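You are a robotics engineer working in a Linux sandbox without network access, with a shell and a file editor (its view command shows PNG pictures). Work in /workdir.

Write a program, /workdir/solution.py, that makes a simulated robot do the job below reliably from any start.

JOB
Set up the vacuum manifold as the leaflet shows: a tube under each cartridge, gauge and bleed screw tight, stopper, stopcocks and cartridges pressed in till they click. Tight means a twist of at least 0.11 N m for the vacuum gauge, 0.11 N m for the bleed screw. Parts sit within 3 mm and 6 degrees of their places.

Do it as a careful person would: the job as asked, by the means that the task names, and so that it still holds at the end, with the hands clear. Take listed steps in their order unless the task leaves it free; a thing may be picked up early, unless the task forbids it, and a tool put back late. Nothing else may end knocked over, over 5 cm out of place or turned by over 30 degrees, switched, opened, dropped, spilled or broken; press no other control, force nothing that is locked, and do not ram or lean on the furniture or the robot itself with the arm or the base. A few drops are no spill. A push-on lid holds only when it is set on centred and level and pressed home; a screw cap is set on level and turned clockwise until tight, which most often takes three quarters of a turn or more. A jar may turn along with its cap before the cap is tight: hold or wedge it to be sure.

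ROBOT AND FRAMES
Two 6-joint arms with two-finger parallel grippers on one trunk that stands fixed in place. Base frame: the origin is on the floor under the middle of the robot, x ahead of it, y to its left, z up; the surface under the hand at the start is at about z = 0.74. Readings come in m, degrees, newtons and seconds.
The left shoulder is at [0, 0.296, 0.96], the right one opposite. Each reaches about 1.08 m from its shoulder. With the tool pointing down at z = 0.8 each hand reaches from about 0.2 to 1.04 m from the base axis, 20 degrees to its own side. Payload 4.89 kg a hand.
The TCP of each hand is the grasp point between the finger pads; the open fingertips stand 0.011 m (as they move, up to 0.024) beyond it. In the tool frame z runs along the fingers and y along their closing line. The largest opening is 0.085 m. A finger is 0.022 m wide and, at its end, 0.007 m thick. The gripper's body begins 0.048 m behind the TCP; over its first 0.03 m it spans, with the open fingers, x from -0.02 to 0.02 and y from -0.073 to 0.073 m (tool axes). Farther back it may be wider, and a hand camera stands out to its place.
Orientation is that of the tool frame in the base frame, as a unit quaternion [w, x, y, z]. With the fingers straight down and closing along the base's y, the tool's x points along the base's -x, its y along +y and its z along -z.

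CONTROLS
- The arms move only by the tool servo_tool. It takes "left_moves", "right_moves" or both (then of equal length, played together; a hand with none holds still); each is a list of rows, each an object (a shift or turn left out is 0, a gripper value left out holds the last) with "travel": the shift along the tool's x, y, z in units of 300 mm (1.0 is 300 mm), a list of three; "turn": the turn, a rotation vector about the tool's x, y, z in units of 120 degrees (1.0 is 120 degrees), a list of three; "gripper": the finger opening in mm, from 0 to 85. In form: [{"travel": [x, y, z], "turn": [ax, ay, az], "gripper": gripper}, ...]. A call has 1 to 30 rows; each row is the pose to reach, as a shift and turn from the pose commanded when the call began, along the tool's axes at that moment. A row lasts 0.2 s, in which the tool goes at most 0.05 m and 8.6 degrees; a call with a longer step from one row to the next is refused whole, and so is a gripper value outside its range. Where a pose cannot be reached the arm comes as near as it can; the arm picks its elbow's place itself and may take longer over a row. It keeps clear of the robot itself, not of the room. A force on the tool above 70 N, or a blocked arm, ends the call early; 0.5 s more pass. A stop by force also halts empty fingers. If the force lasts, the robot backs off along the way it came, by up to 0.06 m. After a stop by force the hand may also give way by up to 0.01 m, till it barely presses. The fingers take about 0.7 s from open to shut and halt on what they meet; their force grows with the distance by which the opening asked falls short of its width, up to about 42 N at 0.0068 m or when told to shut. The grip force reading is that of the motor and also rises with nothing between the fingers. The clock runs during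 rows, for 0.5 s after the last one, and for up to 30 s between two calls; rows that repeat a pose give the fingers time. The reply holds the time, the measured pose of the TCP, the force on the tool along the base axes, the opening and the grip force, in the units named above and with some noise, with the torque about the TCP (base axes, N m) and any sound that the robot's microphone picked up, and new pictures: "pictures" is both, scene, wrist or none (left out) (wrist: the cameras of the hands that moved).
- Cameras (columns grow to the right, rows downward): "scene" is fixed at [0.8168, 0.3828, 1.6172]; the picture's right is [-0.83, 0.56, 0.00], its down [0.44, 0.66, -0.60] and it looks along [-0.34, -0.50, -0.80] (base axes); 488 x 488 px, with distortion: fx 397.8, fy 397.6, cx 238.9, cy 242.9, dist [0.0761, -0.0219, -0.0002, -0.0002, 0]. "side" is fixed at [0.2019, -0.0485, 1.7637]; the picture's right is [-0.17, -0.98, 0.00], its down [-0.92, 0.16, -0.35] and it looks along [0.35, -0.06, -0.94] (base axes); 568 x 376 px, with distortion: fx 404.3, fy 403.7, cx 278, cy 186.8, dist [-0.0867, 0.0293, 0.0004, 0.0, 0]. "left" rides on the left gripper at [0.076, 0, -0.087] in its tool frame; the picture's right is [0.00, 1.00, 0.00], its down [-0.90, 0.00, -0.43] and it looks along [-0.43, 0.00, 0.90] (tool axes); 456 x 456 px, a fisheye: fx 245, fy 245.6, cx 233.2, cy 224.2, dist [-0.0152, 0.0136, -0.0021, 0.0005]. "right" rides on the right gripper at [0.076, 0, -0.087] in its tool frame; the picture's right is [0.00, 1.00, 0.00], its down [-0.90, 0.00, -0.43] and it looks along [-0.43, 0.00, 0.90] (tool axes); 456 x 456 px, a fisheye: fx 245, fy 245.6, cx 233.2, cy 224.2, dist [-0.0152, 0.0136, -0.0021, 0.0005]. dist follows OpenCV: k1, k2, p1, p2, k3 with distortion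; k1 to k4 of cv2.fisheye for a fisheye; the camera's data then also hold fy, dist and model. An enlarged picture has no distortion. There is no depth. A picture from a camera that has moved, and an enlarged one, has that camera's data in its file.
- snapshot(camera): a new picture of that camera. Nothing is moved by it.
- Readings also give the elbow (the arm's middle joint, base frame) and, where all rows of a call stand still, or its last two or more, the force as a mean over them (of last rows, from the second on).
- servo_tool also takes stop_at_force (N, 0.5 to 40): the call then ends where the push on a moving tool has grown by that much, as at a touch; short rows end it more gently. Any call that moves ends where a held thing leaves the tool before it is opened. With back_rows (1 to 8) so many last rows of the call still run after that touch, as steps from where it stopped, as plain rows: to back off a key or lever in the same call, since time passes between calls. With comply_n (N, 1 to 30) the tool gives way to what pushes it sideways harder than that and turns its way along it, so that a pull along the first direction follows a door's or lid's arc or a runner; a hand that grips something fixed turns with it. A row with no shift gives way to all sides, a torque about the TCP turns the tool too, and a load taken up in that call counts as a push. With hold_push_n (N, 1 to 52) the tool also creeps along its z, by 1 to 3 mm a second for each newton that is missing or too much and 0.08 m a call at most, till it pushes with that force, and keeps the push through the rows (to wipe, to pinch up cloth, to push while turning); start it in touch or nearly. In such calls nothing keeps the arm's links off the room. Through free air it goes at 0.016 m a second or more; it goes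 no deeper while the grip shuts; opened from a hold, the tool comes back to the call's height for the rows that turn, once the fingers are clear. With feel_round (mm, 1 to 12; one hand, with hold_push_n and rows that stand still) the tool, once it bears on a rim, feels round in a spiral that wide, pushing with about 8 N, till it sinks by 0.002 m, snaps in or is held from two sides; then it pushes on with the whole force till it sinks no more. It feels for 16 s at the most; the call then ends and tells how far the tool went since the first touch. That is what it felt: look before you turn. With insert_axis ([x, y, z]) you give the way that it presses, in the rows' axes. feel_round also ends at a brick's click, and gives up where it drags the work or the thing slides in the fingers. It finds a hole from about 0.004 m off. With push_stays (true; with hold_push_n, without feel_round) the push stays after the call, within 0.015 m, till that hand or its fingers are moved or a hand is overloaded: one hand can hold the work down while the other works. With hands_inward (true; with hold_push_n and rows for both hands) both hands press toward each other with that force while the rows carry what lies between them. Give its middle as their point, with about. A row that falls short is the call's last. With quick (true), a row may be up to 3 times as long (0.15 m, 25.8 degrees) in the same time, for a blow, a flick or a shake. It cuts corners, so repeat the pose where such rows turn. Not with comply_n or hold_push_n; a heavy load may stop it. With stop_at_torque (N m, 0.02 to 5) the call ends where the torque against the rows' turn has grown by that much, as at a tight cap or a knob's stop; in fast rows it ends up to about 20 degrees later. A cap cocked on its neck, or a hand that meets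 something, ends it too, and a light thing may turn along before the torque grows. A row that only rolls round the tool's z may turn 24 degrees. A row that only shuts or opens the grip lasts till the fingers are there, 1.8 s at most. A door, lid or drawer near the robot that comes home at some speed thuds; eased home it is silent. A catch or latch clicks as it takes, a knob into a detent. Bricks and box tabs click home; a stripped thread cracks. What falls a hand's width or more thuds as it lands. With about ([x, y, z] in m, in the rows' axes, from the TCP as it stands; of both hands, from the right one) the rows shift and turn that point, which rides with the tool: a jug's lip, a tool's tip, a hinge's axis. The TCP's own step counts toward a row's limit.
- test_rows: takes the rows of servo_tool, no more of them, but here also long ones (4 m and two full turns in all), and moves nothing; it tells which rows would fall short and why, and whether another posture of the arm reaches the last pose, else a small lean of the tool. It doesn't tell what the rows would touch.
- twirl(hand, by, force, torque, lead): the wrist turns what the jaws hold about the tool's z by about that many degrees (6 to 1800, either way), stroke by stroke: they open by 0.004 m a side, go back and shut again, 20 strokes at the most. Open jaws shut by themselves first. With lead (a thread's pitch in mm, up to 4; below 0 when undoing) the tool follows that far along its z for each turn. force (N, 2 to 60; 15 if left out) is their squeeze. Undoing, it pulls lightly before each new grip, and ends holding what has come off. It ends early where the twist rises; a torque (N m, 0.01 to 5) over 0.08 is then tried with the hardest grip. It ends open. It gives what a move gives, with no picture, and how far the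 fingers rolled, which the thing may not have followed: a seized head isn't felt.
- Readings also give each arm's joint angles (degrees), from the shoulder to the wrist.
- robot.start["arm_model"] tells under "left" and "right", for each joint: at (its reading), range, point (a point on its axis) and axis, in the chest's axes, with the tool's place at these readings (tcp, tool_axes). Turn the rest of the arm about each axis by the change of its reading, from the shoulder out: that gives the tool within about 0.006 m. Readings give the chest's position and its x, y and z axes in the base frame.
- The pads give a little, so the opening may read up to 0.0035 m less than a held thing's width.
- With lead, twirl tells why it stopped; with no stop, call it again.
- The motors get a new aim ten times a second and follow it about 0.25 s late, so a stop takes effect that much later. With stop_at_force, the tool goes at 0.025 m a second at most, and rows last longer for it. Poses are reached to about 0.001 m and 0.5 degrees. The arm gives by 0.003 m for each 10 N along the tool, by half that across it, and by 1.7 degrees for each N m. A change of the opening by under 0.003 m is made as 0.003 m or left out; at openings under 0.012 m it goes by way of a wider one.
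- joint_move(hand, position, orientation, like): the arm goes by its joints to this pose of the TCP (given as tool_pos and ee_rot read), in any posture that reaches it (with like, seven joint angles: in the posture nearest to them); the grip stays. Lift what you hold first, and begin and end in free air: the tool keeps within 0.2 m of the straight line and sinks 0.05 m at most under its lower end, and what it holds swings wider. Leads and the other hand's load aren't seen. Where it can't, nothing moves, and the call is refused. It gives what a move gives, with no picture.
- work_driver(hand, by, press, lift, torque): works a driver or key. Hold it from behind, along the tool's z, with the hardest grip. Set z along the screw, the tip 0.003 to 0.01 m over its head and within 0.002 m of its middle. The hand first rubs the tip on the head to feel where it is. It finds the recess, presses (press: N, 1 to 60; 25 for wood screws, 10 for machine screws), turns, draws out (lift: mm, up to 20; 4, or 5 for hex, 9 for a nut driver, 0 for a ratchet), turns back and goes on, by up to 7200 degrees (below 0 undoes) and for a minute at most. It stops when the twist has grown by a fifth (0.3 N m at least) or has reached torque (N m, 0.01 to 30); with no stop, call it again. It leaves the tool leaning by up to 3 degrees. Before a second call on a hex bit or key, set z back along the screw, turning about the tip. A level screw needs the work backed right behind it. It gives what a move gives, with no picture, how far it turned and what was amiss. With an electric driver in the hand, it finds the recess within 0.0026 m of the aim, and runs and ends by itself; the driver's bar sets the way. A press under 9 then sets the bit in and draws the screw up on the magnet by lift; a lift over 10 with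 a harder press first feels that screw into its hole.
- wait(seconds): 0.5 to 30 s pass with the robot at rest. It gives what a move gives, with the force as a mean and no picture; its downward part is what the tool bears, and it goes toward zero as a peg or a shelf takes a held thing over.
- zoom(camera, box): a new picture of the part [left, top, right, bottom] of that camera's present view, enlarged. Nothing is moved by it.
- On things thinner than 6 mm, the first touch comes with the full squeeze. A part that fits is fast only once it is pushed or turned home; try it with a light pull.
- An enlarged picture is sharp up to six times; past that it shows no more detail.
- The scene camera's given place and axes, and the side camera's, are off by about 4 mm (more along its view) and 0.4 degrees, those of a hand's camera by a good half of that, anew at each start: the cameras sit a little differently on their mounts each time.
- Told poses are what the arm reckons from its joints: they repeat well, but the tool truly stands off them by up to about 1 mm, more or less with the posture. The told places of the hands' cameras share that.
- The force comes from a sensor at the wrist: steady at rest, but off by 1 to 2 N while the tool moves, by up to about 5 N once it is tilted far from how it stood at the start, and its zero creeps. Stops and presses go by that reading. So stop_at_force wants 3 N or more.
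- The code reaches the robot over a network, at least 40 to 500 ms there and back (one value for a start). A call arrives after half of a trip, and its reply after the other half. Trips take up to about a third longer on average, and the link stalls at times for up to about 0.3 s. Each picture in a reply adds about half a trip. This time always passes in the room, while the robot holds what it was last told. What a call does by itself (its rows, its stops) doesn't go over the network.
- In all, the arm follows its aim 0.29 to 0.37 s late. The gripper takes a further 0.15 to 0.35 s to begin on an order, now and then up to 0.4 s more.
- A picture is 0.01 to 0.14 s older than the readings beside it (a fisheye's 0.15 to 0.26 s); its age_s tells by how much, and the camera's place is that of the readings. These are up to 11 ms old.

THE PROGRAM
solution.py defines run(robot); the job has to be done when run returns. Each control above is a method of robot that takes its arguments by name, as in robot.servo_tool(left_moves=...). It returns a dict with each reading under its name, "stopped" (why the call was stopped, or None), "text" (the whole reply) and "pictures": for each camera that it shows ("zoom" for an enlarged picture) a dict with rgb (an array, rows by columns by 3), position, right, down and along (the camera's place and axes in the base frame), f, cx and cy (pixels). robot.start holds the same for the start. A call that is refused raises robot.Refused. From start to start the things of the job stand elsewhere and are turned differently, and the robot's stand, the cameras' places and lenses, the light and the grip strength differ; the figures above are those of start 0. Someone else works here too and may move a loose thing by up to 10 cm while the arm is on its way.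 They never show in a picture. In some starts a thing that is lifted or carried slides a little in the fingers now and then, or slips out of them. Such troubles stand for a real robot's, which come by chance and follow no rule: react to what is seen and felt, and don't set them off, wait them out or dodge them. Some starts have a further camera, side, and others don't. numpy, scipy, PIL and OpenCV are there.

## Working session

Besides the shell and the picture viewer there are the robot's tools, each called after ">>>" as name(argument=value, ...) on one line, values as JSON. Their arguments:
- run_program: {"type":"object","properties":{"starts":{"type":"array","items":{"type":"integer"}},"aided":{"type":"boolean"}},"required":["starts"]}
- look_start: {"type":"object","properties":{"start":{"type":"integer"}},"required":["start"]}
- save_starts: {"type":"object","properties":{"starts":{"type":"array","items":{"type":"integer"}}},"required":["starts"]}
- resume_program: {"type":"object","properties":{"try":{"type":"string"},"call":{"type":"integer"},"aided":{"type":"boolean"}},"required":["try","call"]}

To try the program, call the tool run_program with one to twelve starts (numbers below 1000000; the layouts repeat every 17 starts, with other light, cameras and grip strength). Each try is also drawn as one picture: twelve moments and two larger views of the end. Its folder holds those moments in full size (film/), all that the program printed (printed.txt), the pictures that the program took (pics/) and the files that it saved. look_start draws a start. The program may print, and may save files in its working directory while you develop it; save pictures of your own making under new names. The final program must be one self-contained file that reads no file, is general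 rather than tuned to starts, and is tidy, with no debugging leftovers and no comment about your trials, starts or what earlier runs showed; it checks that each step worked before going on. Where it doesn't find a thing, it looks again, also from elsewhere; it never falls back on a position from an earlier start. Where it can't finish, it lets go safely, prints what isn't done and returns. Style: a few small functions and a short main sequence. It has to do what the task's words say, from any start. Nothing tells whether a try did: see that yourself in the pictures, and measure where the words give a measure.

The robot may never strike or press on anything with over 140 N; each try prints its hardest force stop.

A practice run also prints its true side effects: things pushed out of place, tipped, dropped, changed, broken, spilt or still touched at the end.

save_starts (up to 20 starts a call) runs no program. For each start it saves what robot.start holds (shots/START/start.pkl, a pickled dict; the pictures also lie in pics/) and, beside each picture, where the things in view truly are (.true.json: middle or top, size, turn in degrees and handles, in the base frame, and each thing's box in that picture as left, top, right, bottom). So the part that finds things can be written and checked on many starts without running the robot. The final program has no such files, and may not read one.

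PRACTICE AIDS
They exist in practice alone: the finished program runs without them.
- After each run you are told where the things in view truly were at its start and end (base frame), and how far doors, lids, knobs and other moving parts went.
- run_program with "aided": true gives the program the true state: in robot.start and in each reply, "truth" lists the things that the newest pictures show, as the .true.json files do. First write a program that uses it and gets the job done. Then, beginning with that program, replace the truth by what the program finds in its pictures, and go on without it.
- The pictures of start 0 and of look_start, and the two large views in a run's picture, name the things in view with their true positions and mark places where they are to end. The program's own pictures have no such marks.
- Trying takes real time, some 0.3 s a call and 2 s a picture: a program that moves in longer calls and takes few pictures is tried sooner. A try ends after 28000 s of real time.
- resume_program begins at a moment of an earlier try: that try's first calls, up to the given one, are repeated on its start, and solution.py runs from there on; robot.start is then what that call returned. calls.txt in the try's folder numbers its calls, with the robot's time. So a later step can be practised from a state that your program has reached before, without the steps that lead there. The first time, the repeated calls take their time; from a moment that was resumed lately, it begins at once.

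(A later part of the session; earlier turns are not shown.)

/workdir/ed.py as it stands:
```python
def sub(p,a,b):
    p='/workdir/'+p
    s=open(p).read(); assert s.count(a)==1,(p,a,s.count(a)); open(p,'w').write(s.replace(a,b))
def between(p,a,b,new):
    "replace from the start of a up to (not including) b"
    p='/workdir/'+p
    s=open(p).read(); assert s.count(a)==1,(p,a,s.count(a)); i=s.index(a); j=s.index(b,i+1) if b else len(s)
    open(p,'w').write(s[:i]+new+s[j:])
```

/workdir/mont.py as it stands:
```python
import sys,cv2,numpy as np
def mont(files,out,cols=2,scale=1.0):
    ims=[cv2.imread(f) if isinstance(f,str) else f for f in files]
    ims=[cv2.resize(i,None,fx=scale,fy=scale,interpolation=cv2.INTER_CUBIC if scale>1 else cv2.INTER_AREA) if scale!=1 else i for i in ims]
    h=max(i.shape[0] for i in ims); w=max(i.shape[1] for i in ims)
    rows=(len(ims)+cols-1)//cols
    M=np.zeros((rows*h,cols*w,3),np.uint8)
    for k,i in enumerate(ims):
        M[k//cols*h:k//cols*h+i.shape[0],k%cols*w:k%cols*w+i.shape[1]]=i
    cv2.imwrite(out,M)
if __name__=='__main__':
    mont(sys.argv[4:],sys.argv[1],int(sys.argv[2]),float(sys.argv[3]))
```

```bash
cd /workdir && cat src/e_find.py src/f_bench.py
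```

```text
# ---------------------------------------------------------------- finding things in a picture

LOOSE, RESTING = (3, 3, 2.5, 12, 12, 15), (5, 5, 1, 0.5, 0.5, 15)
BLOBS = {"white": (16, 350, 2500), "black": (6, 70, 700)}


def middle_of(thing, frame):
    return spot(frame, *thing.middle)


def sight_fixture(view, fixture, level):
    """The score and pose of a large thing that stands on this level."""
    best = 0, None
    centre, middle = shift(*fixture.marks[:, :3].mean(0)), view.on_level(view.middle, level)[0]
    guesses = search(view, fixture, [flat(*middle, yaw) for yaw in range(0, 360, 4)])[:3]
    for guess in guesses + [guesses[0] @ centre @ turn(Z, 180) @ inv(centre)]:
        if view.shows(apply(guess, fixture.marks[:, :3])).mean() > 0.9:
            frame, score = fit([view], fixture, guess, ON_LEVEL, (5, 4, 2.5))
            frame, score = fit([view], fixture, frame, UPRIGHT, (2.5, 1.5, 1))
            frame = flat(*view.on_level(view.project(frame[:3, 3]), level)[0], yaw_of(frame))
            best = max(best, (score, frame), key=lambda item: item[0])
    return best


def sight_fallen(view, fixture, dropped):
    """The score and pose of a large thing that fell from this pose and may lie askew on something."""
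    x, y, _ = middle_of(fixture, dropped)
    frames = [flat(x, y, TABLE + fixture.middle[2] + height, yaw_of(dropped) + yaw) @ turn(Y, pitch)
              @ shift(*-fixture.middle) for height in (50, 0, 25, 75, 100) for yaw in range(-48, 49, 4)
              for pitch in range(-20, 21, 10)]
    fits = []
    for guess, roll in itertools.product(search(view, fixture, frames, 2)[:8], (0, 15, -15, 30, -30, 45, -45)):
        axes = guess @ shift(*fixture.middle) @ turn(X, roll)
        fits.append(fit([view], fixture, axes @ shift(*-fixture.middle), ANY_WAY, (7, 5, 4, 3, 2, 1.5, 1), axes=axes))
    frame, score = max(fits, key=lambda item: item[1])
    return score, frame


def blobs(view, paint, solids):
    """The points where patches of this paint lie on the solids."""
    least_width, least_area, most_area = BLOBS.get(paint, (3, 25, 4000))
    count, labels, _, _ = cv2.connectedComponentsWithStats(np.uint8(view.paints[paint] > 0.55))
    depth = cv2.distanceTransform(np.uint8(labels > 0), cv2.DIST_L2, 3)
    points = []
    for label in np.unique(labels[depth > 1.5]):
        patch = labels == label
        ray, point = view.rays(np.argwhere(patch).mean(0)[::-1])[0], view.eye
        for _ in range(25):
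            point = point + ray * clearance([point], solids, reach=100)
        pixel = norm(point - view.eye) / view.focal
        if 2 * depth[patch].max() * pixel > least_width and least_area < patch.sum() * pixel ** 2 < most_area:
            points.append(point)
    return points


@functools.cache
def attitudes(part):
    """The ways a part may stand, lie or lean, and whether each is one of rest on the table."""
    finned = bool(part.fin)
    ways = [(turn(Z, yaw) @ turn(Y, tilt), True) for tilt in (0, 180) for yaw in range(0, 360, 30 if finned else 360)]
    ways += [(turn(Z, yaw) @ turn(Y, part.lie) @ turn(Z, roll), True)
             for yaw in range(0, 360, 10) for roll in ((70, -70) if finned else (0,))]
    return ways + [(turn(Z, yaw) @ turn(Y, tilt) @ turn(Z, roll), False) for tilt in (25, 50, 72, 102, 125)
                   for yaw in range(0, 360, 15) for roll in ((90, 180, -90) if finned else (0,))]


def paint_template(outlines, paints, wanted):
    """A filter that answers with 1 to a part that shows just these outlines, and its top left corner."""
    corner = np.floor(np.vstack(outlines).min(0)).astype(int) - 3
    labels = np.zeros((np.vstack(outlines).max(0) - corner + 4).astype(int)[::-1], np.uint8)
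    for outline, paint in zip(outlines, paints):
        hull = cv2.convexHull(np.int32((outline - corner) * 8))
        cv2.fillConvexPoly(labels, hull, wanted.index(paint) + 1 if paint in wanted else 0, shift=3)
    layers, total = [], 1e-9
    for index, paint in enumerate(wanted, 1):
        inside = np.float32(labels == index)
        ring = cv2.dilate(inside, np.ones((3, 3), np.uint8), iterations=2) - inside
        weight = np.sqrt(inside.sum()) * (0.6 if paint == "white" else 1)
        layers.append(weight * (inside / (inside.sum() + 1e-6) - 0.7 * ring / (ring.sum() + 1e-6)))
        total += weight
    return np.float32(np.dstack(layers) / max(total, 8)), corner


def sight_part(view, part, point, reach=12, cell=1.25):
    """The score and pose of a small part that rests near this point."""
    wanted = sorted(set(part.paints) & set(view.paints))
    centre, scale = view.project(point), norm(point - view.eye) / view.focal / cell
    half = int((reach + 0.8 * part.length + 15) / cell)
    maps = cv2.GaussianBlur(np.dstack([view.paints[paint] for paint in wanted]), (0, 0), 0.4 / scale)
    maps = cv2.warpAffine(maps, np.column_stack([np.eye(2) * scale, half - scale * centre]), (2 * half, 2 * half))
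    shells = [skin([solid]) - part.middle for solid in part.solids]
    guesses = []
    for spin, at_rest in attitudes(part):
        turned = [apply(spin, shell) for shell in shells]
        height = point[2] - min(shell[:, 2].min() for shell in turned)
        middle = view.on_level(centre, height)[0]
        order = np.argsort([-norm(middle + shell.mean(0) - view.eye) for shell in turned])
        outlines = [(view.project(middle + turned[i]) - centre) * scale + half for i in order]
        template, corner = paint_template(outlines, [part.paints[i] for i in order], wanted)
        if max(template.shape) > 2 * half:
            continue
        _, match, _, place = cv2.minMaxLoc(cv2.matchTemplate(maps, template, cv2.TM_CCORR))
        guesses.append((match + 0.04 * at_rest, view.on_level(centre + (place - corner) / scale, height)[0], spin, at_rest))
    guesses.sort(key=lambda guess: -guess[0])
    found = []
    for match, middle, spin, at_rest in guesses:
        if match < max(0.3, guesses[0][0] - 0.15) or len(found) == 5:
            break
        if all(spin[:3, 2] @ other[:3, 2] < 0.9 or part.fin and spin[:3, 0] @ other[:3, 0] < 0.5 or at_rest > rested
               for _, _, other, rested in found):
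            frame, score = fit([view], part, shift(*middle) @ spin @ shift(*-part.middle), RESTING if at_rest else LOOSE,
                               (3, 2, 1.2, 0.8), axes=shift(*middle))
            found.append(((match + score + 0.04 * at_rest) / 2, frame, spin, at_rest))
    return max(found, key=lambda item: item[0], default=(0, None))[:2]
# ---------------------------------------------------------------- the bench


class Bench:
    """The two hands, and where the things round them are."""

    def __init__(self, robot):
        self.hands = left, right = Hand(robot, "left"), Hand(robot, "right")
        left.other, right.other = right, left
        self.room = [box((200, 1500), (-900, 900), (0, 950))]
        self.at, self.last_seen, self.seated, self.decoys = {}, {}, [], []

    def solids(self, without=None, level=TABLE):
        things = [placed(thing.solids, frame) for thing, frame in self.at.items() if thing is not without]
        return [box((100, 1500), (-900, 1500), (0, level)), *self.room, *itertools.chain(*things)]

    def seat_of(self, thing):
        return self.at[thing.seat.carrier] @ thing.seat.pose

    def update(self, thing, frame):
        """Notes a thing's pose. What is assembled moves as one."""
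        group = [TANK, *self.seated]
        if thing in group and thing in self.at:
            change = frame @ inv(self.at[thing])
            self.at.update({member: change @ self.at[member] for member in group})
        self.at[thing] = frame

    def forget(self, thing):
        self.last_seen[thing] = middle_of(thing, self.at.pop(thing))

    def park(self, hand):
        if apart(hand.tool, hand.park) > 5:
            hand.travel(hand.park, self.solids())

    def go(self, hand, goal, gap=None):
        """Takes a hand to the goal, with the other one out of the way unless it holds something."""
        if not hand.other.thing:
            self.park(hand.other)
        hand.travel(goal, self.solids(), gap)

    def view(self, point, direction, distance, width):
        """A picture of a point from about this direction, by a free hand; None if none gets there."""
        solids, options = self.solids(), []
        for hand, spin, lean in itertools.product(self.hands, range(-150, 151, 30), (0, 0.25, 0.55)):
            along = unit(np.add(direction, lean * unit((point - hand.chain.base) * (1, 1, 0))))
            tool = (frame_along(along, -X, point) @ turn(Z, spin) @ shift(z=-distance) @ turn(Y, 4)
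                    @ shift(*-CAMERA[:3, 3]))
            options.append((effort(hand, tool) + 120 * lean, hand, tool))
        for _, hand, tool in sorted(options, key=lambda option: option[0]):
            near = solids + (hand.other.body() if hand.other.thing else hand.other.arm(hand.other.park))
            if not hand.thing and hand.arm_fits(tool, near) and gripper_room(tool, 85, near) > 20:
                self.go(hand, tool, 85)
                return hand.look(point, width)
        return None

    def survey(self, focus, near=False):
        """Yields pictures of the table: from above, nearest to the focus first, then from the sides."""
        if near:
            yield from filter(None, [self.view(focus, -Z, 280, 320)])
        middle = self.at[PLATE][:3, 3] if PLATE in self.at else np.array([730, -330, TABLE])
        rows = (-90, 110, 310, 500) if PLATE in self.at else (0, 200)
        for columns, direction in (((-150, 100), -Z), ((-270, -20, 200), (0.2, 0.3, -1)), ((-150, 100), (0.4, -0.3, -1))):
            places = [middle + (x, y, 0) for x in columns for y in rows]
            for place in sorted(places, key=lambda place: norm(place - focus)):
                yield from filter(None, [self.view(place, direction, 400, 470)])


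def effort(hand, tool):
    """A cost for how far a pose is from the hand's present one and from its own side."""
    return 0.15 * angle_between(hand.tool, tool) + 0.03 * apart(hand.tool, tool) + 0.05 * apart(hand.park, tool)


def calibrate(bench):
    """Finds how each camera sits on its mount from the look of its own finger pads."""
    for hand in bench.hands:
        hand.travel(hand.park, bench.solids(), gap=50)
        hand.wait()
        view = hand.look(spot(hand.tool, z=5), 80)
        view.hand_solids = []
        frame, score = fit([view], Pads(), hand.tool, (9, 9, 9, 0, 0, 0), (4, 3, 2, 1.2, 0.8, 0.5, 0.4))
        hand.eye = spot(inv(frame), *view.eye)
        note('mount', hand.eye, float(score))  # DEV


def find_fixtures(bench, wanted, focus, near=False):
    """Looks over the table until all these large things are found."""
    wanted = list(wanted)
    for view in bench.survey(focus, near):
        for fixture in list(wanted):
            tubes = [tube for tube in TUBES if tube not in bench.seated and tube not in bench.last_seen]
            model = tube_stand(len(tubes)) if fixture is STAND else fixture
            level = bench.at[fixture][2, 3] if fixture in bench.seated else TABLE
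            score, frame = sight_fixture(view, model, level)
            note('sight', fixture.name, float(score), frame is not None and brief(frame))  # DEV
            if score > model.sure:
                wanted.remove(fixture)
                frame = flat(*view.on_level(view.project(frame[:3, 3]), level)[0], yaw_of(frame))
                bench.update(fixture, frame)
                if fixture is STAND:
                    bench.at.update({tube: frame @ shift(x, 0, 4) for tube, x in zip(tubes[::-1], TUBE_SEATS[::-1])})
        if not wanted:
            return
    raise Trouble(f"the {wanted[0].name} was not found")


def sightings(bench, view, parts):
    """The small parts that a picture seems to show, each as score, part and pose."""
    fixed = [thing for thing in bench.at if thing not in parts]
    solids = [box((0, 2000), (-2000, 2000), (0, TABLE)), *bench.room]
    solids += [solid for thing in fixed for solid in placed(thing.opaque, bench.at[thing])]
    decoys = [*bench.decoys, *apply(bench.at[PLATE], WIDE_HOLES)]
    known = [solid for thing in fixed if isinstance(thing, Part) for solid in placed(thing.solids, bench.at[thing])]
    known += placed([box((-90, 60), (-13, 13), (28, 31))], bench.at[LID]) if LID in bench.at else []
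    for paint in view.paints:
        suspects = [part for part in parts if paint in part.paints and (paint != "white" or part in (GAUGE, *TUBES))]
        for point in blobs(view, paint, solids) if suspects else ():
            on_room = clearance([point], bench.room) < 3 and point[2] > TABLE + (40 if paint in HUES else 12)
            if (on_room or clearance([point], known) < 4 or norm(np.subtract(decoys, point), axis=1).min() < 6
                    or view.covered(point[None], view.hand_solids)[0]):
                continue
            score, frame, part = max(((*sight_part(view, part, point), part) for part in suspects), key=lambda s: s[0])
            if score > 0:
                slant = 1 + unit(point - view.eye)[2]
                note('  sight', part.name, float(score), 'slant', float(slant), brief(frame))  # DEV
                yield score - 0.25 * slant, part, frame


def find_parts(bench, wanted, focus, near=False):
    """Looks over the table until the first of these small parts is found, and for a while for the others."""
    held = [hand.thing for hand in bench.hands]
    parts = [part for part in dict.fromkeys([*wanted, *FITTINGS]) if part not in bench.seated + held]
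    best = dict.fromkeys(parts, 0.55)
    for count, view in enumerate(bench.survey(focus, near), 1):
        for score, part, frame in list(sightings(bench, view, parts)):
            if score > best[part]:
                best[part], bench.at[part] = score, frame
        if all(best[part] > 0.66 for part in wanted) or count >= 7 and wanted[0] in bench.at:
            return
    raise Trouble(f"the {wanted[0].name} was not found")


def find(bench, thing):
    """Finds a thing that is not where it was thought to be, or that was not seen yet."""
    if thing in bench.at:
        return
    focus = bench.last_seen.get(thing)
    if isinstance(thing, Fixture):
        find_fixtures(bench, [thing], focus, near=True)
    elif focus is not None:
        find_parts(bench, [thing], focus * (1, 1, 0) + TABLE * Z, near=True)
    elif thing in TUBES:
        find_fixtures(bench, [STAND], bench.at[STAND][:3, 3], near=True)
    else:
        missing = [part for part in FITTINGS if part not in bench.at]
        find_parts(bench, [thing, *missing], bench.at[PLATE][:3, 3])


def find_everything_large(bench):
    find_fixtures(bench, [PLATE], np.array([830, -400, TABLE]))
    bench.room = surroundings(bench.at[PLATE])
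    find_fixtures(bench, [TANK, RACK, LID, STAND], bench.at[PLATE][:3, 3] + (0, 330, 0))
```

```bash
cd /workdir && cat src/g_plan.py src/h_work.py src/z_main.py
```

```text
# ---------------------------------------------------------------- choosing grasps

HOVER = 45


@functools.cache
def grasps_across(part, low, high, width):
    """Grasps on a stretch of a part that come from its +x side, square or at a slant."""
    pad = np.array([(x, 0, z) for x in range(-11, 12) for z in range(-37, 1)])
    girth = max(section[0] for section in part.sections) + 1.5
    free_from = max(spot(grasp.pose, z=fingertip(grasp.width))[2] for grasp in part.tops) - 1
    grasps = []
    for lean, depth in itertools.product(range(-90, 91, 15), (3, 4.5, 5.5, 7, 11, 15)):
        slant = turn(Y, lean - 90)
        across, _, along = apply(slant, pad).T
        sink = -depth - across.min()
        beside, on_axis = along[np.abs(across + sink) < girth], along[np.abs(across + sink) < 0.7]
        for offset in np.linspace(high - beside.max(), low + 1 - beside.min(), 2 if lean or high - low < 10 else 5):
            contact = min(high, on_axis.max() + offset) - max(low, on_axis.min() + offset)
            if contact > 4.5:
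                grasps.append(Grasp(shift(sink, 0, offset) @ slant @ shift(z=-fingertip(width)), width, width + 10,
                                    40 / contact + 30 / min(depth, 8) + 30 / width,
                                    "pass" if beside.max() + offset < free_from else "shift"))
    return grasps


def grasps_by_ends(part):
    return [Grasp(shift(-depth, aside, part.length / 2) @ turn(Y, -90) @ turn(Z, 90) @ shift(z=-fingertip(part.length)),
                  part.length, min(85, part.length + 11), 10 + abs(aside) + 30 / depth, "shift")
            for depth in (3, 5, 7) for aside in (0, -4, 4, -7.5, 7.5)]


def grasps_over_fin(part):
    """Grasps across body and fin of a stopcock that rests on both."""
    return [grasp._replace(pose=turn(Z, 110 * side) @ shift(y=-3.4 * side) @ grasp.pose, cost=grasp.cost + 40)
            for side in (1, -1) for high in (22, 25, 28, 31) for grasp in grasps_across(part, high - 15, high, 20)
            if grasp.pose[0, 2] < -0.99 and spot(grasp.pose, z=fingertip(20))[0] < -5]


def all_grasps(thing, frame):
    """The grasps on a thing that come from above as it lies."""
    grasps = list(thing.tops)
    if isinstance(thing, Part):
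        up = np.degrees(np.arctan2(frame[2, 1], frame[2, 0]))
        rolls = ROUND[::2] if abs(frame[2, 2]) > 0.7 else (0, -12, 12, -25, 25, -40, 40)
        sides = [grasp for hold in thing.holds for grasp in grasps_across(thing, *hold)] + grasps_by_ends(thing)
        sides = [grasp._replace(pose=spin @ grasp.pose) for spin in (turn(Z, up + roll) for roll in rolls) for grasp in sides]
        sides += grasps_over_fin(thing) if thing.fin else []
        grasps += [grasp._replace(pose=grasp.pose @ flip) for flip in (np.eye(4), turn(Z, 180)) for grasp in sides]
    return [grasp for grasp in grasps if frame[2, :3] @ grasp.pose[:3, 2] < -0.6]


def grasp_room(thing, frame, grasp, solids):
    """The clearance of the fingers from other things as they come and shut; below 0 if they don't get there."""
    tool, own = frame @ grasp.pose, placed(thing.solids, frame)
    least = gripper_room(tool, grasp.opening, solids)
    if least < 0 or gripper_room(tool, grasp.width + 1, own) < 0.2:
        return -1
    for back in (0, 8, 18, 30):
        if gripper_room(tool @ shift(z=-back), grasp.opening, own) < 1:
            return -1
        least = min(least, gripper_room(tool @ shift(z=-back), grasp.opening, solids))
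    return least


def placement(bench, hand, thing, held, opening):
    """The best pose of the tool with the thing in its seat, or None. The camera looks along the row."""
    seat, solids = bench.seat_of(thing), bench.solids(without=thing)
    toward = bench.at[thing.seat.carrier][:3, 0] * (-1 if thing is BLEED else 1)
    tools = [seat @ turn(Z, yaw) @ inv(held) for yaw in thing.seat.yaws]
    tools.sort(key=lambda tool: angle_between(tool, hand.park) + 200 * norm(tool[:3, 0] - toward))
    for margin, tool in itertools.product((2.5, 0.5), tools):
        if (hand.arm_fits(tool, solids) and hand.arm_fits(shift(z=thing.seat.rise + 20) @ tool, solids)
                and gripper_room(tool, opening, solids) > margin):
            return tool
    return None


def meeting(bench, giver, part, held, width):
    """A grasp for the other hand and a pose of the part at which that can take it over, or None."""
    taker, giving, solids = giver.other, inv(held), bench.solids(without=part)
    fingers = placed(gripper(round(width)) + gripper(round(width + 10))[:4], giving)
    toward, tank = bench.at[part.seat.carrier][:3, 0], bench.at[TANK][:3, 3]
    options = []
    for grasp in part.tops:
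        seated = bench.seat_of(part) @ grasp.pose
        options.append((grasp.cost + 25 * abs(grasp.pose[:3, 1] @ giving[:3, 1])
                        - (10 * seated[:3, 0] @ toward if part.fin else 0), grasp))
    for _, grasp in sorted(options, key=lambda option: option[0]):
        if (min(gripper_room(grasp.pose, gap, fingers) for gap in (grasp.width, grasp.opening)) < 1
                or gripper_room(grasp.pose, grasp.width + 1, part.solids) < 0.2
                or placement(bench, taker, part, inv(grasp.pose), grasp.opening) is None):
            continue
        facing = (giving[:3, 2] - grasp.pose[:3, 2]) * giver.chain.side
        upright = inv(frame_along(facing, giving[:3, 2] + grasp.pose[:3, 2], part.middle))
        for height, ahead, roll, swing in itertools.product(
                (100, 150, 220), (-170, -230), (0, 25, -25, 60, -60, 90, -90, 180), (0, 25, -25)):
            place = np.array([tank[0] + ahead, -40, TABLE + height])
            frame = shift(*place) @ turn(Z, swing) @ turn(Y, -roll) @ frame_along(Y, -Z) @ upright
            give, take = frame @ giving, frame @ grasp.pose
            ends = [(giver, give), (giver, give @ shift(z=-HOVER)), (taker, take), (taker, take @ shift(z=-2 * HOVER))]
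            if (all(hand.chain.reaches(tool) for hand, tool in ends)
                    and all(hand.arm_fits(tool, solids) and gripper_room(tool, 40, solids) > 20 for hand, tool in ends)
                    and taker.arm_fits(take, giver.arm(give))):
                return grasp, frame
    return None


def choose_grasp(bench, thing):
    """The hand and the grasp that suit a thing best as it lies."""
    frame = bench.at[thing]
    lowest = apply(frame, skin(thing.solids))[:, 2].min()
    level = lowest if isinstance(thing, Part) and abs(lowest - TABLE) < 4 else TABLE
    solids = bench.solids(without=thing, level=level - 0.5)
    table, others = solids[:1], solids[1:]
    options = []
    for grasp in all_grasps(thing, frame):
        tool = frame @ grasp.pose
        if apply(tool, skin(gripper(round(grasp.width, 1))[:4]))[:, 2].min() > level + 0.8:
            options += [(grasp.cost + effort(hand, tool) + 0.5 * (180 - tilt_of(tool)), hand, grasp)
                        for hand in bench.hands if hand.chain.reaches(tool)]
    options.sort(key=lambda option: option[0])

    @functools.cache
    def room(index):
        _, hand, grasp = options[index]
        tool, near = frame @ grasp.pose, solids + hand.other.arm(hand.other.park)
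        if not all(hand.arm_fits(tool @ shift(z=-back), near) for back in (0, HOVER)):
            return -1
        return grasp_room(thing, frame, grasp, others) if gripper_room(tool, grasp.opening, table) > 1 else -1

    for use, margin in (("seat", 2.5), ("seat", 1), ("pass", 2.5), ("pass", 1.2), ("shift", 2.5), ("shift", 0.3)):
        for index, (_, hand, grasp) in enumerate(options):
            if grasp.use != use or room(index) < margin:
                continue
            if (use == "seat" and placement(bench, hand, thing, inv(grasp.pose), grasp.opening) is not None
                    or use == "pass" and meeting(bench, hand, thing, inv(grasp.pose), grasp.width) or use == "shift"):
                note('plan', thing.name, hand.name, use, 'w', grasp.width, 'room', float(room(index)), brief(frame @ grasp.pose))  # DEV
                return hand, grasp
    raise Trouble(f"no grasp reaches the {thing.name}")
# ---------------------------------------------------------------- handling

def glance(hand, thing, frame):
    width = thing.length + 50 if isinstance(thing, Part) else 150
    return [hand.look(spot(frame, *point), width) for point in thing.glances]


def look_twice(hand, thing, frame, hover, solids):
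    """Pictures of a thing from the hover pose and, for a small part, from beside that too."""
    views = glance(hand, thing, frame)
    for aside in ((0, 50), (0, -50), (0, 30), (0, -30), (-40, 0), (30, 0)) if isinstance(thing, Part) else ():
        second = hover @ shift(*aside, -15)
        if hand.arm_fits(second, solids) and gripper_room(second, hand.gap, solids) > 8:
            hand.line(second)
            return views + glance(hand, thing, frame)
    return views


def measure(bench, hand, thing, hover):
    """Measures a loose thing from close by. If it is not there, it is forgotten."""
    frame = bench.at[thing]
    views = look_twice(hand, thing, frame, hover, bench.solids())
    guesses, slack, hiders = [frame], UPRIGHT, []
    if thing in TUBES and thing not in bench.last_seen:
        slack, hiders = (3, 3, 1, 1, 1, 0), placed(STAND.solids, bench.at[STAND])
    elif isinstance(thing, Part):
        slack, hiders = ANY_WAY, placed(PLATE.solids, bench.at[PLATE])
        lowest = apply(frame, skin(thing.solids))[:, 2].min()
        _, fresh = sight_part(views[0], thing, views[0].on_level(views[0].project(middle_of(thing, frame)), lowest)[0])
        guesses += [fresh] * (fresh is not None)
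    fits = [fit(views, thing, guess, slack, hiders=hiders, axes=guess @ shift(*thing.middle)) for guess in guesses]
    frame, score = max(fits, key=lambda item: item[1])
    note('measure', thing.name, [round(s, 2) for _, s in fits], brief(frame), 'was', brief(bench.at[thing]), float(fit.swell))  # DEV
    show(views, thing, frame)  # DEV
    if score < thing.sure:
        if thing in TUBES and thing not in bench.last_seen:
            del bench.at[thing]
        else:
            bench.forget(thing)
        raise Trouble(f"the {thing.name} is not where it was")
    bench.at[thing] = frame


def check_hold(bench, hand):
    """Notices when the fingers have lost their thing."""
    if hand.thing and hand.gap < max(hand.grasp.width - 9, 0.3):
        thing, hand.thing = hand.thing, None
        bench.last_seen[thing] = middle_of(thing, hand.tool @ hand.held)
        raise Trouble(f"the {thing.name} slipped from the fingers")


def measure_held(bench, hand):
    """Measures how the thing sits between the fingers. It may have slid down or swung about the pads."""
    check_hold(bench, hand)
    thing, frame = hand.thing, hand.tool @ hand.held
    views = glance(hand, thing, frame)
    axes = hand.tool @ shift(z=fingertip(hand.gap) - 8)
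    spin = np.abs(hand.held[:3, 2]) * (10 if isinstance(thing, Part) and thing.fin else 0)
    sideways = 0.1 if isinstance(thing, Part) else 1
    best, score = fit(views, thing, frame, (sideways, 0.3, 3, *spin + (0.5, 0.3, 0.5)), (2.5, 1.5, 0.8, 0.5), axes=axes)
    note('held', thing.name, float(score), delta(axes, frame, best), float(fit.swell))  # DEV
    for drop in (0, 5, 10):
        slid, rival = fit(views, thing, shift(z=-drop) @ frame, (sideways, 0.3, 4, *spin + (1, 12, 1)), axes=axes)
        if rival > score + 0.1:
            best, score = slid, rival
            note('  slid', drop, float(score), delta(axes, frame, best))  # DEV
    show(views, thing, best)  # DEV
    hand.held = inv(hand.tool) @ best


def close_on(hand, thing, frame, grasp):
    """Brings the open fingers round a thing and shuts them."""
    goal = frame @ grasp.pose
    hand.line(goal @ shift(z=-HOVER), gap=grasp.opening)
    hand.line(goal @ shift(z=-8), step=5, rest=0, stop_at_force=8)
    if apart(hand.tool, goal) < 11:
        hand.line(goal, step=2, stop_at_force=6)
    if apart(hand.tool, goal) < 2.5 and grasp.width - 4 < hand.grip(0) < grasp.width + 2:
        hand.thing, hand.grasp, hand.held = thing, grasp, inv(hand.tool) @ frame
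        return
    hand.grip(grasp.opening)
    hand.line(goal @ shift(z=-HOVER))
    raise Trouble(f"the fingers did not close on the {thing.name}")


def let_go(hand, back=HOVER):
    hand.thing = None
    hand.grip(hand.grasp.opening)
    hand.line(hand.aim @ shift(z=-back), step=12)


def pick_up(bench, thing):
    """Finds a thing, measures it from close by, takes it and lifts it. Gives the hand that holds it."""
    find(bench, thing)
    hand, grasp = choose_grasp(bench, thing)
    for _ in range(4):
        hover = bench.at[thing] @ grasp.pose @ shift(z=-HOVER)
        bench.go(hand, hover, grasp.opening + 10)
        measure(bench, hand, thing, hover)
        looker, (hand, grasp) = hand, choose_grasp(bench, thing)
        better = bench.at[thing] @ grasp.pose @ shift(z=-HOVER)
        if hand is looker and apart(better, hover) < 15 and angle_between(better, hover) < 20:
            break
    else:
        raise Trouble(f"the {thing.name} does not measure the same twice")
    close_on(hand, thing, bench.at[thing], grasp)
    del bench.at[thing]
    hand.line(shift(z=40 if thing in TUBES else 14) @ hand.aim, step=6, rest=0)
    hand.line(hand.aim @ shift(z=-HOVER), step=15)
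    check_hold(bench, hand)
    return hand


def hand_over(bench, giver):
    """Passes a part to the other hand, which takes it from its top end. Gives that hand."""
    part, taker = giver.thing, giver.other
    measure_held(bench, giver)
    plan = meeting(bench, giver, part, giver.held, giver.grasp.width)
    if not plan:
        set_down(bench, giver)
        raise Trouble(f"the {part.name} can't be passed as it is held")
    grasp, frame = plan
    bench.go(giver, frame @ inv(giver.held))
    measure_held(bench, giver)
    frame = giver.tool @ giver.held
    hover = frame @ grasp.pose @ shift(z=-max(HOVER, part.length - 15))
    bench.go(taker, hover, grasp.opening + 10)
    fingers = placed(gripper(round(giver.gap)), giver.tool)
    views = look_twice(taker, part, frame, hover, bench.solids() + fingers)
    frame, score = fit(views, part, frame, (3, 3, 3, 1.5, 1.5, 4 * bool(part.fin)), hiders=fingers,
                       axes=frame @ shift(*part.middle))
    note('offered', part.name, float(score), delta(frame, giver.tool @ giver.held, frame), float(fit.swell))  # DEV
    show(views, part, frame)  # DEV
    check_hold(bench, giver)
    if score < part.sure:
        raise Trouble(f"the {part.name} is not seen in the other hand")
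    close_on(taker, part, frame, grasp)
    let_go(giver)
    check_hold(bench, taker)
    return taker


def set_down(bench, hand):
    """Lays what the hand holds on a free part of the table."""
    thing, solids = hand.thing, bench.solids()
    now, points = hand.tool @ hand.held, skin(thing.solids)
    axis = now[:3, 2] * (1, 1, 0) if abs(now[2, 2]) < 0.9 else now[2, 2] * Z
    level = frame_along(axis, now[:3, 0]) @ shift(*-thing.middle)
    level = shift(z=TABLE - apply(level, points)[:, 2].min()) @ level
    places = [bench.at[PLATE][:3, 3] * (1, 1, 0) + (x, y, 0) for x in range(-250, 0, 40) for y in range(0, 500, 40)]
    places.sort(key=lambda place: norm(place[:2] - hand.tool[:2, 3]))
    for margin, place, yaw in itertools.product((45, 20), places, (0, 45, -45, 90, -90)):
        frame = shift(*place) @ turn(Z, yaw) @ level
        goal = frame @ inv(hand.held)
        if (clearance(apply(frame, points), solids[1:]) > margin and hand.arm_fits(goal, solids)
                and gripper_room(goal, hand.grasp.opening, solids[1:]) > 10):
            bench.go(hand, shift(z=40) @ goal)
            hand.line(shift(z=-3) @ goal, step=2, stop_at_force=4)
            check_hold(bench, hand)
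            bench.at[thing] = frame
            bench.last_seen[thing] = middle_of(thing, frame)
            return let_go(hand)
    raise Trouble(f"there is no room to lay the {thing.name} down")


def measure_carrier(bench, hand, carrier):
    """Measures the tank, rack or lid from where the hand is, and finds it anew if it has been moved."""
    frame = bench.at[carrier]
    views = glance(hand, carrier, frame)
    hiders = placed(hand.load, hand.tool)
    hiders += [solid for thing in bench.seated if isinstance(thing, Part) for solid in placed(thing.solids, bench.at[thing])]
    frame, score = fit(views, carrier, frame, UPRIGHT, (6, 4, 2.5, 1.5, 0.8, 0.5), hiders)
    note('carrier', carrier.name, float(score), brief(frame), delta(frame, bench.at[carrier], frame))  # DEV
    show(views, carrier, frame)  # DEV
    if score < carrier.sure:
        find_fixtures(bench, [LID if carrier is LID else TANK], frame[:3, 3], near=True)
        raise Trouble(f"the {carrier.name} is not where it was")
    bench.update(carrier, frame)


def aim(bench, hand):
    """Carries a thing over its seat and measures both. Gives the tool's pose with the thing seated."""
    thing, carrier = hand.thing, hand.thing.seat.carrier
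    goal = placement(bench, hand, thing, hand.held, hand.grasp.opening)
    if goal is None:
        set_down(bench, hand)
        raise Trouble(f"the {thing.name} can't be seated as it is held")
    yaw = inv(bench.seat_of(thing)) @ goal @ hand.held
    over = shift(z=thing.seat.rise) @ goal
    if carrier is TANK:
        eye = spot(inv(bench.at[TANK]) @ over @ CAMERA)
        bench.go(hand, shift(*bench.at[TANK][:3, 1] * ((-76 if thing is RACK else -160) - eye[1]) + 15 * Z) @ over)
        measure_carrier(bench, hand, carrier)
        hand.line(shift(z=thing.seat.rise) @ bench.seat_of(thing) @ yaw @ inv(hand.held))
    else:
        bench.go(hand, over)
        measure_carrier(bench, hand, carrier)
    measure_held(bench, hand)
    return bench.seat_of(thing) @ yaw @ inv(hand.held)


def height_over(hand, goal):
    return hand.tool[2, 3] - goal[2, 3]


def set_in(bench, hand, goal):
    """Lowers a thing till it stands on its seat."""
    if height_over(hand, goal) > 30:
        hand.line(shift(z=8) @ goal, step=5, rest=0, stop_at_force=6)
    if height_over(hand, goal) < 30:
        hand.line(shift(z=-4) @ goal, step=1.5, stop_at_force=5)
    note('set in', hand.thing.name, float(height_over(hand, goal)))  # DEV
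    check_hold(bench, hand)
    if height_over(hand, goal) > 3:
        raise Trouble(f"the {hand.thing.name} caught on its way in")


def press_on(bench, hand, goal):
    set_in(bench, hand, goal)
    hand.stay(6, hold_push_n=20)


def click_in(bench, hand, goal):
    """Feeds a stem into its port and presses till it clicks."""
    heard = hand.line(shift(z=-1) @ goal, step=1.5, stop_at_force=5)["text"]
    note('touch', hand.thing.name, float(height_over(hand, goal)))  # DEV
    if height_over(hand, goal) > 5:
        heard += hand.stay(10, hold_push_n=12, feel_round=4)["text"]
    for force in (8, 12, 16, 20, 24, 28, 32):
        if "snap" not in heard:
            heard += hand.stay(8, hold_push_n=force)["text"]
    note('pressed', hand.thing.name, float(height_over(hand, goal)), "snap" in heard)  # DEV
    check_hold(bench, hand)
    if "snap" not in heard and height_over(hand, goal) > 3:
        raise Trouble(f"the {hand.thing.name} did not click")


def screw_in(bench, hand, goal):
    """Sets a thread into its boss and turns it till it is tight."""
    hand.line(shift(z=-1) @ goal, step=1.5, stop_at_force=5)
    note('touch', hand.thing.name, float(height_over(hand, goal)))  # DEV
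    for _ in range(3):
        reply = hand.call("twirl", hand=hand.name, by=1440, force=25, torque=0.16, lead=1.5)
        hand.aim = hand.tool
        note('twirled', hand.thing.name, float(height_over(hand, goal)))  # DEV
        if reply["stopped"]:
            return


def put_in(bench, hand, fasten):
    """Puts what the hand holds into its seat, fastens it, lets go and looks how it sits."""
    thing, goal = hand.thing, aim(bench, hand)
    over = shift(z=thing.seat.rise) @ goal
    hand.line(shift(z=-7) @ over)
    try:
        fasten(bench, hand, goal)
    except Trouble:
        hand.line(shift(z=over[2, 3] - hand.tool[2, 3]) @ hand.tool, step=8)
        raise
    bench.at[thing] = hand.tool @ hand.held
    let_go(hand, 55)
    bench.seated.append(thing)
    views = glance(hand, thing, goal @ hand.held)
    frame, score = fit(views, thing, goal @ hand.held, UPRIGHT if isinstance(thing, Fixture) else (2, 2, 2, 3, 3, 10))
    note('seated', thing.name, float(score), delta(frame, goal @ hand.held, frame))  # DEV
    show(views, thing, frame)  # DEV
    seat = bench.seat_of(thing)
    bench.at[thing] = frame @ turn(Z, 180 * (frame[:3, 0] @ seat[:3, 0] < 0)) if isinstance(thing, Fixture) else seat


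def install(bench, thing, fasten):
    """Gets one thing from wherever it is into its seat."""
    hand = next((hand for hand in bench.hands if hand.thing is thing), None) or pick_up(bench, thing)
    if hand.grasp.use == "shift":
        return set_down(bench, hand)
    put_in(bench, hand_over(bench, hand) if hand.grasp.use == "pass" else hand, fasten)
# ---------------------------------------------------------------- the job

STEPS = [(RACK, set_in), *((tube, set_in) for tube in TUBES), (LID, press_on), (GAUGE, screw_in), (BLEED, screw_in),
         *((part, click_in) for part in (STOPPER, *STOPCOCKS, *CARTRIDGES))]


def do_step(bench, thing, fasten):
    for _ in range(3):
        try:
            for hand in bench.hands:
                check_hold(bench, hand)
            install(bench, thing, fasten)
        except Trouble as trouble:
            print(f"{thing.name}: {trouble}")
            note('TROUBLE', trouble)  # DEV
        if thing in bench.seated:
            return
    raise Trouble(f"the {thing.name} could not be put in")


def run(robot):
    bench = Bench(robot)
    try:
        if not restore(bench):  # DEV
            calibrate(bench)
            find_everything_large(bench)
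        for thing, fasten in STEPS:
            if thing in bench.seated: continue  # DEV
            checkpoint(bench, thing)  # DEV
            do_step(bench, thing, fasten)
    except Trouble as trouble:
        print("Stopped:", trouble)
    for hand in bench.hands:
        bench.park(hand)
    print("Not done:", ", ".join(thing.name for thing, _ in STEPS if thing not in bench.seated) or "nothing")
```

```bash
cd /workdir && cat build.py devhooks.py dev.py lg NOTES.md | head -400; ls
```

```text
"""python3 build.py [final | exp/file.py | -] [state.pkl] [stop=name]"""
import glob,sys,base64,re
args=[a for a in sys.argv[1:] if '=' not in a]; opts=dict(a.split('=') for a in sys.argv[1:] if '=' in a)
what=args[0] if args else '-'
files=sorted(glob.glob('/workdir/src/[a-z]_*.py'))
text='\n\n\n'.join(open(f).read().strip('\n') for f in files)+'\n'
if what=='final':
    text=''.join(l for l in text.splitlines(True) if not l.rstrip().endswith('# DEV'))
else:
    text+='\n\n'+open('/workdir/devhooks.py').read()
    if len(args)>1: text+='\nSTATE=%r\n'%base64.b64encode(open(args[1],'rb').read())
    if 'stop' in opts: text+='\nSTOP=%r\n'%opts['stop'].replace('_',' ')
    if what!='-': text+='\n\n'+open(what).read()
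    if len(args)>1:
        import pickle; s=pickle.load(open('/workdir/shots/0/start.pkl','rb'))
        text+='''
_run=run
def run(robot):
    pics={n:robot.snapshot(camera=n)['pictures'][n] for n in ('left','right')}
    robot.start={'arm_model':%r,**robot.wait(seconds=0.5),'pictures':pics}
    _run(robot)
'''%(s['arm_model'],)
compile(text,'solution.py','exec')
open('/workdir/solution.py','w').write(text)
print(len(text.splitlines()),'lines')
import pickle, base64, time, traceback, re
np.set_printoptions(precision=2, suppress=True, linewidth=200)
STATE=None
_S={'t':0,'n':0,'pic':0}
def _log(s):
    with open('log.txt','a') as f: f.write(s+'\n')
def note(*a):
    _log('## '+' '.join(('%.2f'%x if isinstance(x,float) else str(x)) for x in a))
def brief(T):
    return '(%.1f %.1f %.1f yaw %.1f tilt %.1f)'%(*T[:3,3],yaw_of(T),np.degrees(np.arccos(np.clip(T[2,2],-1,1))))
def trace(hand,control,args,reply):
    _S['n']+=1; _S['t']=reply['time_s']
    a={k:(len(v) if k.endswith('_moves') else v) for k,v in args.items()}
    extra=[l for l in reply['text'].split('\n') if not re.match(r'(time_s|left_|right_|chest|left joints allow|right joints allow)',l) and l.strip()]
    _log('%d %.1fs %s %s %s -> %s gap %.1f F%s T%s %s %s'%(_S['n'],reply['time_s'],hand.name[0],control[:5],' '.join('%s=%s'%(k.replace('left_','').replace('right_',''),v) for k,v in a.items()),brief(hand.tool),hand.gap,hand.force.round(1),hand.torque.round(2),reply['stopped'] or '',' | '.join(extra)[:400]))
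def keep(view,picture):
    _S['n']+=1; _S['pic']+=1; view.number=_S['n']
    _log('%d zoom %s f=%.0f'%(_S['n'],view.hand.name[0],view.focal))
    with open('views.pkl','ab') as f: pickle.dump(dict(n=_S['n'],hand=view.hand.name,distance=view.distance,tool=view.hand.tool,gap=view.hand.gap,eye=view.hand.eye,told=view.told,other=(view.hand.other.tool,view.hand.other.gap)),f)
STOP=None
def delta(axes,a,b):
    "b against a in axes"
    d=inv(axes)@b@inv(a)@axes
    return 'd[%.1f %.1f %.1f | %.1f %.1f %.1f]'%(*d[:3,3],*Rotation.from_matrix(d[:3,:3]).as_rotvec(degrees=True))
def show(views,thing,frame):
    with open('fits.pkl','ab') as f: pickle.dump(dict(views=[v.number for v in views],thing=thing.name,frame=frame),f)
def _things(): return {t.name:t for t in [TANK,RACK,LID,PLATE,STAND,*TUBES,*FITTINGS]}
def checkpoint(bench,thing):
    st=dict(n=_S['n'],at={t.name:f for t,f in bench.at.items()},last={t.name:f for t,f in bench.last_seen.items()},seated=[t.name for t in bench.seated],decoys=bench.decoys,mount=[h.eye for h in bench.hands])
    pickle.dump(st,open('state_%s.pkl'%thing.name.replace(' ','_'),'wb'))
    note('=====',thing.name,'call',_S['n'],'t',float(_S['t']))
    if STOP==thing.name: raise Trouble('dev stop')
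def restore(bench):
    if not STATE: return False
    st=pickle.loads(base64.b64decode(STATE)); T=_things(); _S['n']=st['n']+3
    bench.at={T[n]:f for n,f in st['at'].items()}; bench.last_seen={T[n]:f for n,f in st['last'].items()}
    bench.seated=[T[n] for n in st['seated']]; bench.decoys=st['decoys']
    for h,m in zip(bench.hands,st['mount']): h.eye=m
    bench.room=surroundings(bench.at[PLATE]); return True
import glob,json,pickle,time,sys
import numpy as np, cv2
from mont import mont
np.set_printoptions(precision=2,suppress=True,linewidth=170)
def keep(*a): pass
def trace(*a): pass
def note(*a): pass
for f in sorted(glob.glob('/workdir/src/[a-y]_*.py')): exec(compile(open(f).read(),f,'exec'))
class FakeHand:
    def __init__(s): s.eye=CAMERA[:3,3]; s.tool=np.eye(4); s.gap=85; s.load=[]
def loadview(path,hand=None):
    path=path.replace('.png','').replace('.json','')
    c=json.load(open(path+'.json')); c['rgb']=cv2.imread(path+'.png')[:,:,::-1].copy()
    if hand is None: hand=FakeHand(); hand.tool=shift(*(np.array(c['position'])*1000-CAMERA[:3,3]))
    v=View(c,hand,(c['position'][2]*1000-745)/max(.3,-c['along'][2])); v.raw=c['rgb']; return v
def draw(v,items,scale=1.0,gamma=0.7):
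    im=np.ascontiguousarray((255*(v.raw[:,:,::-1]/255.)**gamma).astype(np.uint8))
    im=cv2.resize(im,None,fx=scale,fy=scale,interpolation=cv2.INTER_CUBIC)
    for model,T,*col in items:
        for u in v.project(apply(T,model.edges(v,T)[:,:3])):
            u=(u+.5)*scale-.5
            if np.abs(u).max()<5000: cv2.circle(im,(int(u[0]*16),int(u[1]*16)),12,col[0] if col else (255,0,255),-1,cv2.LINE_AA,4)
    return im
def truth(s):
    out={}
    for f in glob.glob(f'/workdir/shots/{s%17}/pics/*.true.json'):
        for t in json.load(open(f))['things']: out[(t['name'],tuple(t['centre']))]=t
    return list(out.values())
def runviews(run):
    """views of a try, with the tool, gap and mount error they were taken with"""
    out=[]; f=open(run+'/views.pkl','rb'); files=sorted(glob.glob(run+'/pics/*_zoom.png'),key=lambda p:int(p.split('/')[-1].split('_')[0])); recs=[]
    while True:
        try: recs.append(pickle.load(f))
        except EOFError: break
    files=files[-len(recs):] if len(files)>len(recs) else files
    for r,p in zip(recs,files):
        h=FakeHand(); h.name=r['hand']; h.eye=r['eye']; h.tool=r['tool']; h.gap=r['gap']
        v=loadview(p,h); v.tool=r['tool']; v.gap=r['gap']; v.n=r['n']; v.distance=r.get('distance',v.distance); v.other=r['other']; v.path=p; h.tool=v.tool
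        assert np.abs(v.told-r['told']).max()<0.2,(p,r['n'])
        out.append(v)
    return out
def sheet(path,ims,cols):
    h,w=ims[0].shape[:2]; rows=-(-len(ims)//cols); out=np.zeros((rows*h,cols*w,3),np.uint8)
    for i,im in enumerate(ims): out[i//cols*h:i//cols*h+h,i%cols*w:i%cols*w+w]=im
    cv2.imwrite(path,out)
def brief(T):
    return '(%.1f %.1f %.1f yaw %.1f tilt %.1f)'%(*T[:3,3],yaw_of(T),np.degrees(np.arccos(np.clip(T[2,2],-1,1))))
class FakeRobot:
    def __init__(s,start): s.start=pickle.load(open(f'/workdir/shots/{start%17}/start.pkl','rb'))
def fakebench(start=0):
    b=Bench(FakeRobot(start))
    for h in b.hands: h.tool=h.park.copy()
    return b
def things(): return {t.name:t for t in [TANK,RACK,LID,PLATE,STAND,*TUBES,*FITTINGS]}
def loadstate(path,start=0):
    st=pickle.load(open(path,'rb')); T=things(); b=fakebench(start)
    b.at={T[n]:f for n,f in st['at'].items()}; b.seated=[T[n] for n in st['seated']]; b.room=surroundings(b.at[PLATE]); return b
#!/usr/bin/env python3
"lg run [from-regex] [n] [width] ; env S=1 keeps sightings, N=1 notes only"
import sys,re,os
a=sys.argv[1:]+['']*4; L=open(f'/workdir/runs/{a[0]}/log.txt').read().split('\n')
if a[1]: L=L[next(i for i,l in enumerate(L) if re.search(a[1],l)):]
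out=[]
for l in L:
    if ' zoom ' in l[:12] and not os.environ.get('Z'): continue
    if l.startswith('##   sight') and not os.environ.get('S'): continue
    if os.environ.get('N') and not l.startswith('##'): continue
    l=re.sub(r'head pan[^|]*\|?','',l).replace('np.float64','').replace('stopped in row','STOP').replace('stop_at_force','saf').replace(' servo moves=',' n').replace('yaw ','').replace('tilt ','').replace('the commanded pose is now the measured one','')
    l=re.sub(r' \((left|right) hand\): the force on the tool changed by as much as.*?(\||$)',' force |',l)
    l=re.sub(r' T\[[^\]]*\]',lambda m:m.group(0) if os.environ.get('T') else '',l); l=re.sub(r' +',' ',l)
    out.append(l[:int(a[3] or 200)])
print('\n'.join(out[:int(a[2] or 1000)]))
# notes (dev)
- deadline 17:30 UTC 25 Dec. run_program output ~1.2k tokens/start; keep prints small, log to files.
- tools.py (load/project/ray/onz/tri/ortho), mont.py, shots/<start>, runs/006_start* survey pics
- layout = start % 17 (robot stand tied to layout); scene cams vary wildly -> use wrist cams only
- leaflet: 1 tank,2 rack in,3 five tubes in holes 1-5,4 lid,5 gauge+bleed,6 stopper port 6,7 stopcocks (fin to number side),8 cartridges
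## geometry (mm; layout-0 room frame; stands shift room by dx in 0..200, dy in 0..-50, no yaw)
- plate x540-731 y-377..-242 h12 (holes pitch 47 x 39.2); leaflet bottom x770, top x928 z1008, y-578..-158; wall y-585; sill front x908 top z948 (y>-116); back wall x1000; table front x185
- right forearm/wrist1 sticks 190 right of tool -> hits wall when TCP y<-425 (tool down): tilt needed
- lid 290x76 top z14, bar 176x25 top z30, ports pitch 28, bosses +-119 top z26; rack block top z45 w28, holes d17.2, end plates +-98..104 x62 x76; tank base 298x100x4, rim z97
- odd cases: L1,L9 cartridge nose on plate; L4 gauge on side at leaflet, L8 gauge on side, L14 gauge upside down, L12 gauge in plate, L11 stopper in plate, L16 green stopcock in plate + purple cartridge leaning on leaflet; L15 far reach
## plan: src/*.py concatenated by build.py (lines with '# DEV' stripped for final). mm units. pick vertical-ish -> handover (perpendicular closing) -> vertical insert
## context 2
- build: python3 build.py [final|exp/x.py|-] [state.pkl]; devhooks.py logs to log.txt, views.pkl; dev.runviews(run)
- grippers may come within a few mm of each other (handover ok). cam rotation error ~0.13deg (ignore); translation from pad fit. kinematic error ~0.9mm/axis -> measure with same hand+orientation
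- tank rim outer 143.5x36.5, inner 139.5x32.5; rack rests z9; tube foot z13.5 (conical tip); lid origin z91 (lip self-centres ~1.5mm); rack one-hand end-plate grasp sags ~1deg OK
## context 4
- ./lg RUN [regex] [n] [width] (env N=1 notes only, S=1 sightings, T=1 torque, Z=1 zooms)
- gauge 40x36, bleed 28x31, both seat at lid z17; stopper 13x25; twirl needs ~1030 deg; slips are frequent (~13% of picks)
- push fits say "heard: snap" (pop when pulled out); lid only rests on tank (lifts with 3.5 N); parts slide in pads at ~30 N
NOTES.md
build.py
dev.py
devhooks.py
ed.py
exp
fits.py
lg
mont.py
pics
runs
shots
solution.py
src
start0
t_cal.py
t_dim.py
t_held.py
t_pad.py
t_pad2.py
t_pad3.py
t_parts.py
t_plan.py
t_tank.py
tools.py
v
```

```bash
cd /workdir && python3 - <<'E'
from ed import *
sub('src/h_work.py','for force in (8, 12, 16, 20, 24, 28, 32):','for force in (14, 20, 26, 32):')
E
python3 build.py - runs/020_start0/state_red_stopcock.pkl stop=blue_stopcock; ls runs | tail -5
```

```text
1523 lines
016_start0
017_start0
018_start0
019_start0
020_start0
```

>>> resume_program(try="020_start0", call=294)

```text
start 0: the program ran to its end; ended at 737 s after 4 calls; force stops 0; side effects: none; picture: runs/021_start0/film.png
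truly, at the start (base frame, m): manifold tank middle [0.616, -0.025, 0.788], turned -92.0 degrees; collection rack middle [0.723, -0.024, 0.778], turned -91.0 degrees; manifold lid middle [0.498, -0.024, 0.755], turned -87.0 degrees; collection tube middle [0.484, 0.203, 0.781], turned -93.0 degrees; collection tube middle [0.522, 0.201, 0.781], turned -93.0 degrees; collection tube middle [0.56, 0.198, 0.781], turned -93.0 degrees; collection tube middle [0.598, 0.196, 0.781], turned -93.0 degrees; collection tube middle [0.636, 0.194, 0.781], turned -93.0 degrees; red stopcock middle [0.752, -0.328, 0.745], turned -109.0 degrees; red cartridge middle [0.448, -0.382, 0.749], turned -104.0 degrees; yellow stopcock middle [0.408, -0.158, 0.745], turned 19.0 degrees; yellow cartridge middle [0.814, -0.105, 0.749], turned -107.0 degrees; green stopcock middle [0.742, -0.437, 0.745], turned 43.0 degrees; green cartridge middle [0.532, -0.228, 0.749], turned -171.0 degrees; blue stopcock middle [0.576, -0.449, 0.745], turned 83.0 degrees; blue cartridge middle [0.727, -0.219, 0.749], turned 52.0 degrees
truly, at the end (base frame, m): manifold tank middle [0.616, -0.025, 0.788], turned -92.0 degrees; collection rack middle [0.617, -0.015, 0.787], turned -92.0 degrees; manifold lid middle [0.616, -0.015, 0.846], turned -91.0 degrees; red stopcock middle [0.752, -0.328, 0.745], turned -109.0 degrees; red cartridge middle [0.448, -0.382, 0.749], turned -104.0 degrees; yellow stopcock middle [0.408, -0.158, 0.745], turned 19.0 degrees; yellow cartridge middle [0.814, -0.105, 0.749], turned -107.0 degrees; green stopcock middle [0.742, -0.437, 0.745], turned 43.0 degrees; green cartridge middle [0.532, -0.228, 0.749], turned -171.0 degrees; blue stopcock middle [0.576, -0.449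, 0.745], turned 83.0 degrees; blue cartridge middle [0.727, -0.219, 0.749], turned 52.0 degrees; purple stopcock middle [0.684, -0.214, 0.745], turned 180.0 degrees; purple cartridge middle [0.564, -0.4, 0.749], turned 146.0 degrees; port stopper middle [0.615, -0.085, 0.865], turned 180.0 degrees; vacuum gauge middle [0.619, 0.104, 0.866], turned -10.0 degrees; bleed screw middle [0.613, -0.134, 0.864], turned 161.0 degrees
red stopcock: no grasp reaches the red stopcock
red stopcock: no grasp reaches the red stopcock
red stopcock: no grasp reaches the red stopcock
Stopped: the red stopcock could not be put in
Not done: red stopcock, yellow stopcock, green stopcock, blue stopcock, purple stopcock, red cartridge, yellow cartridge, green cartridge, blue cartridge, purple cartridge
```

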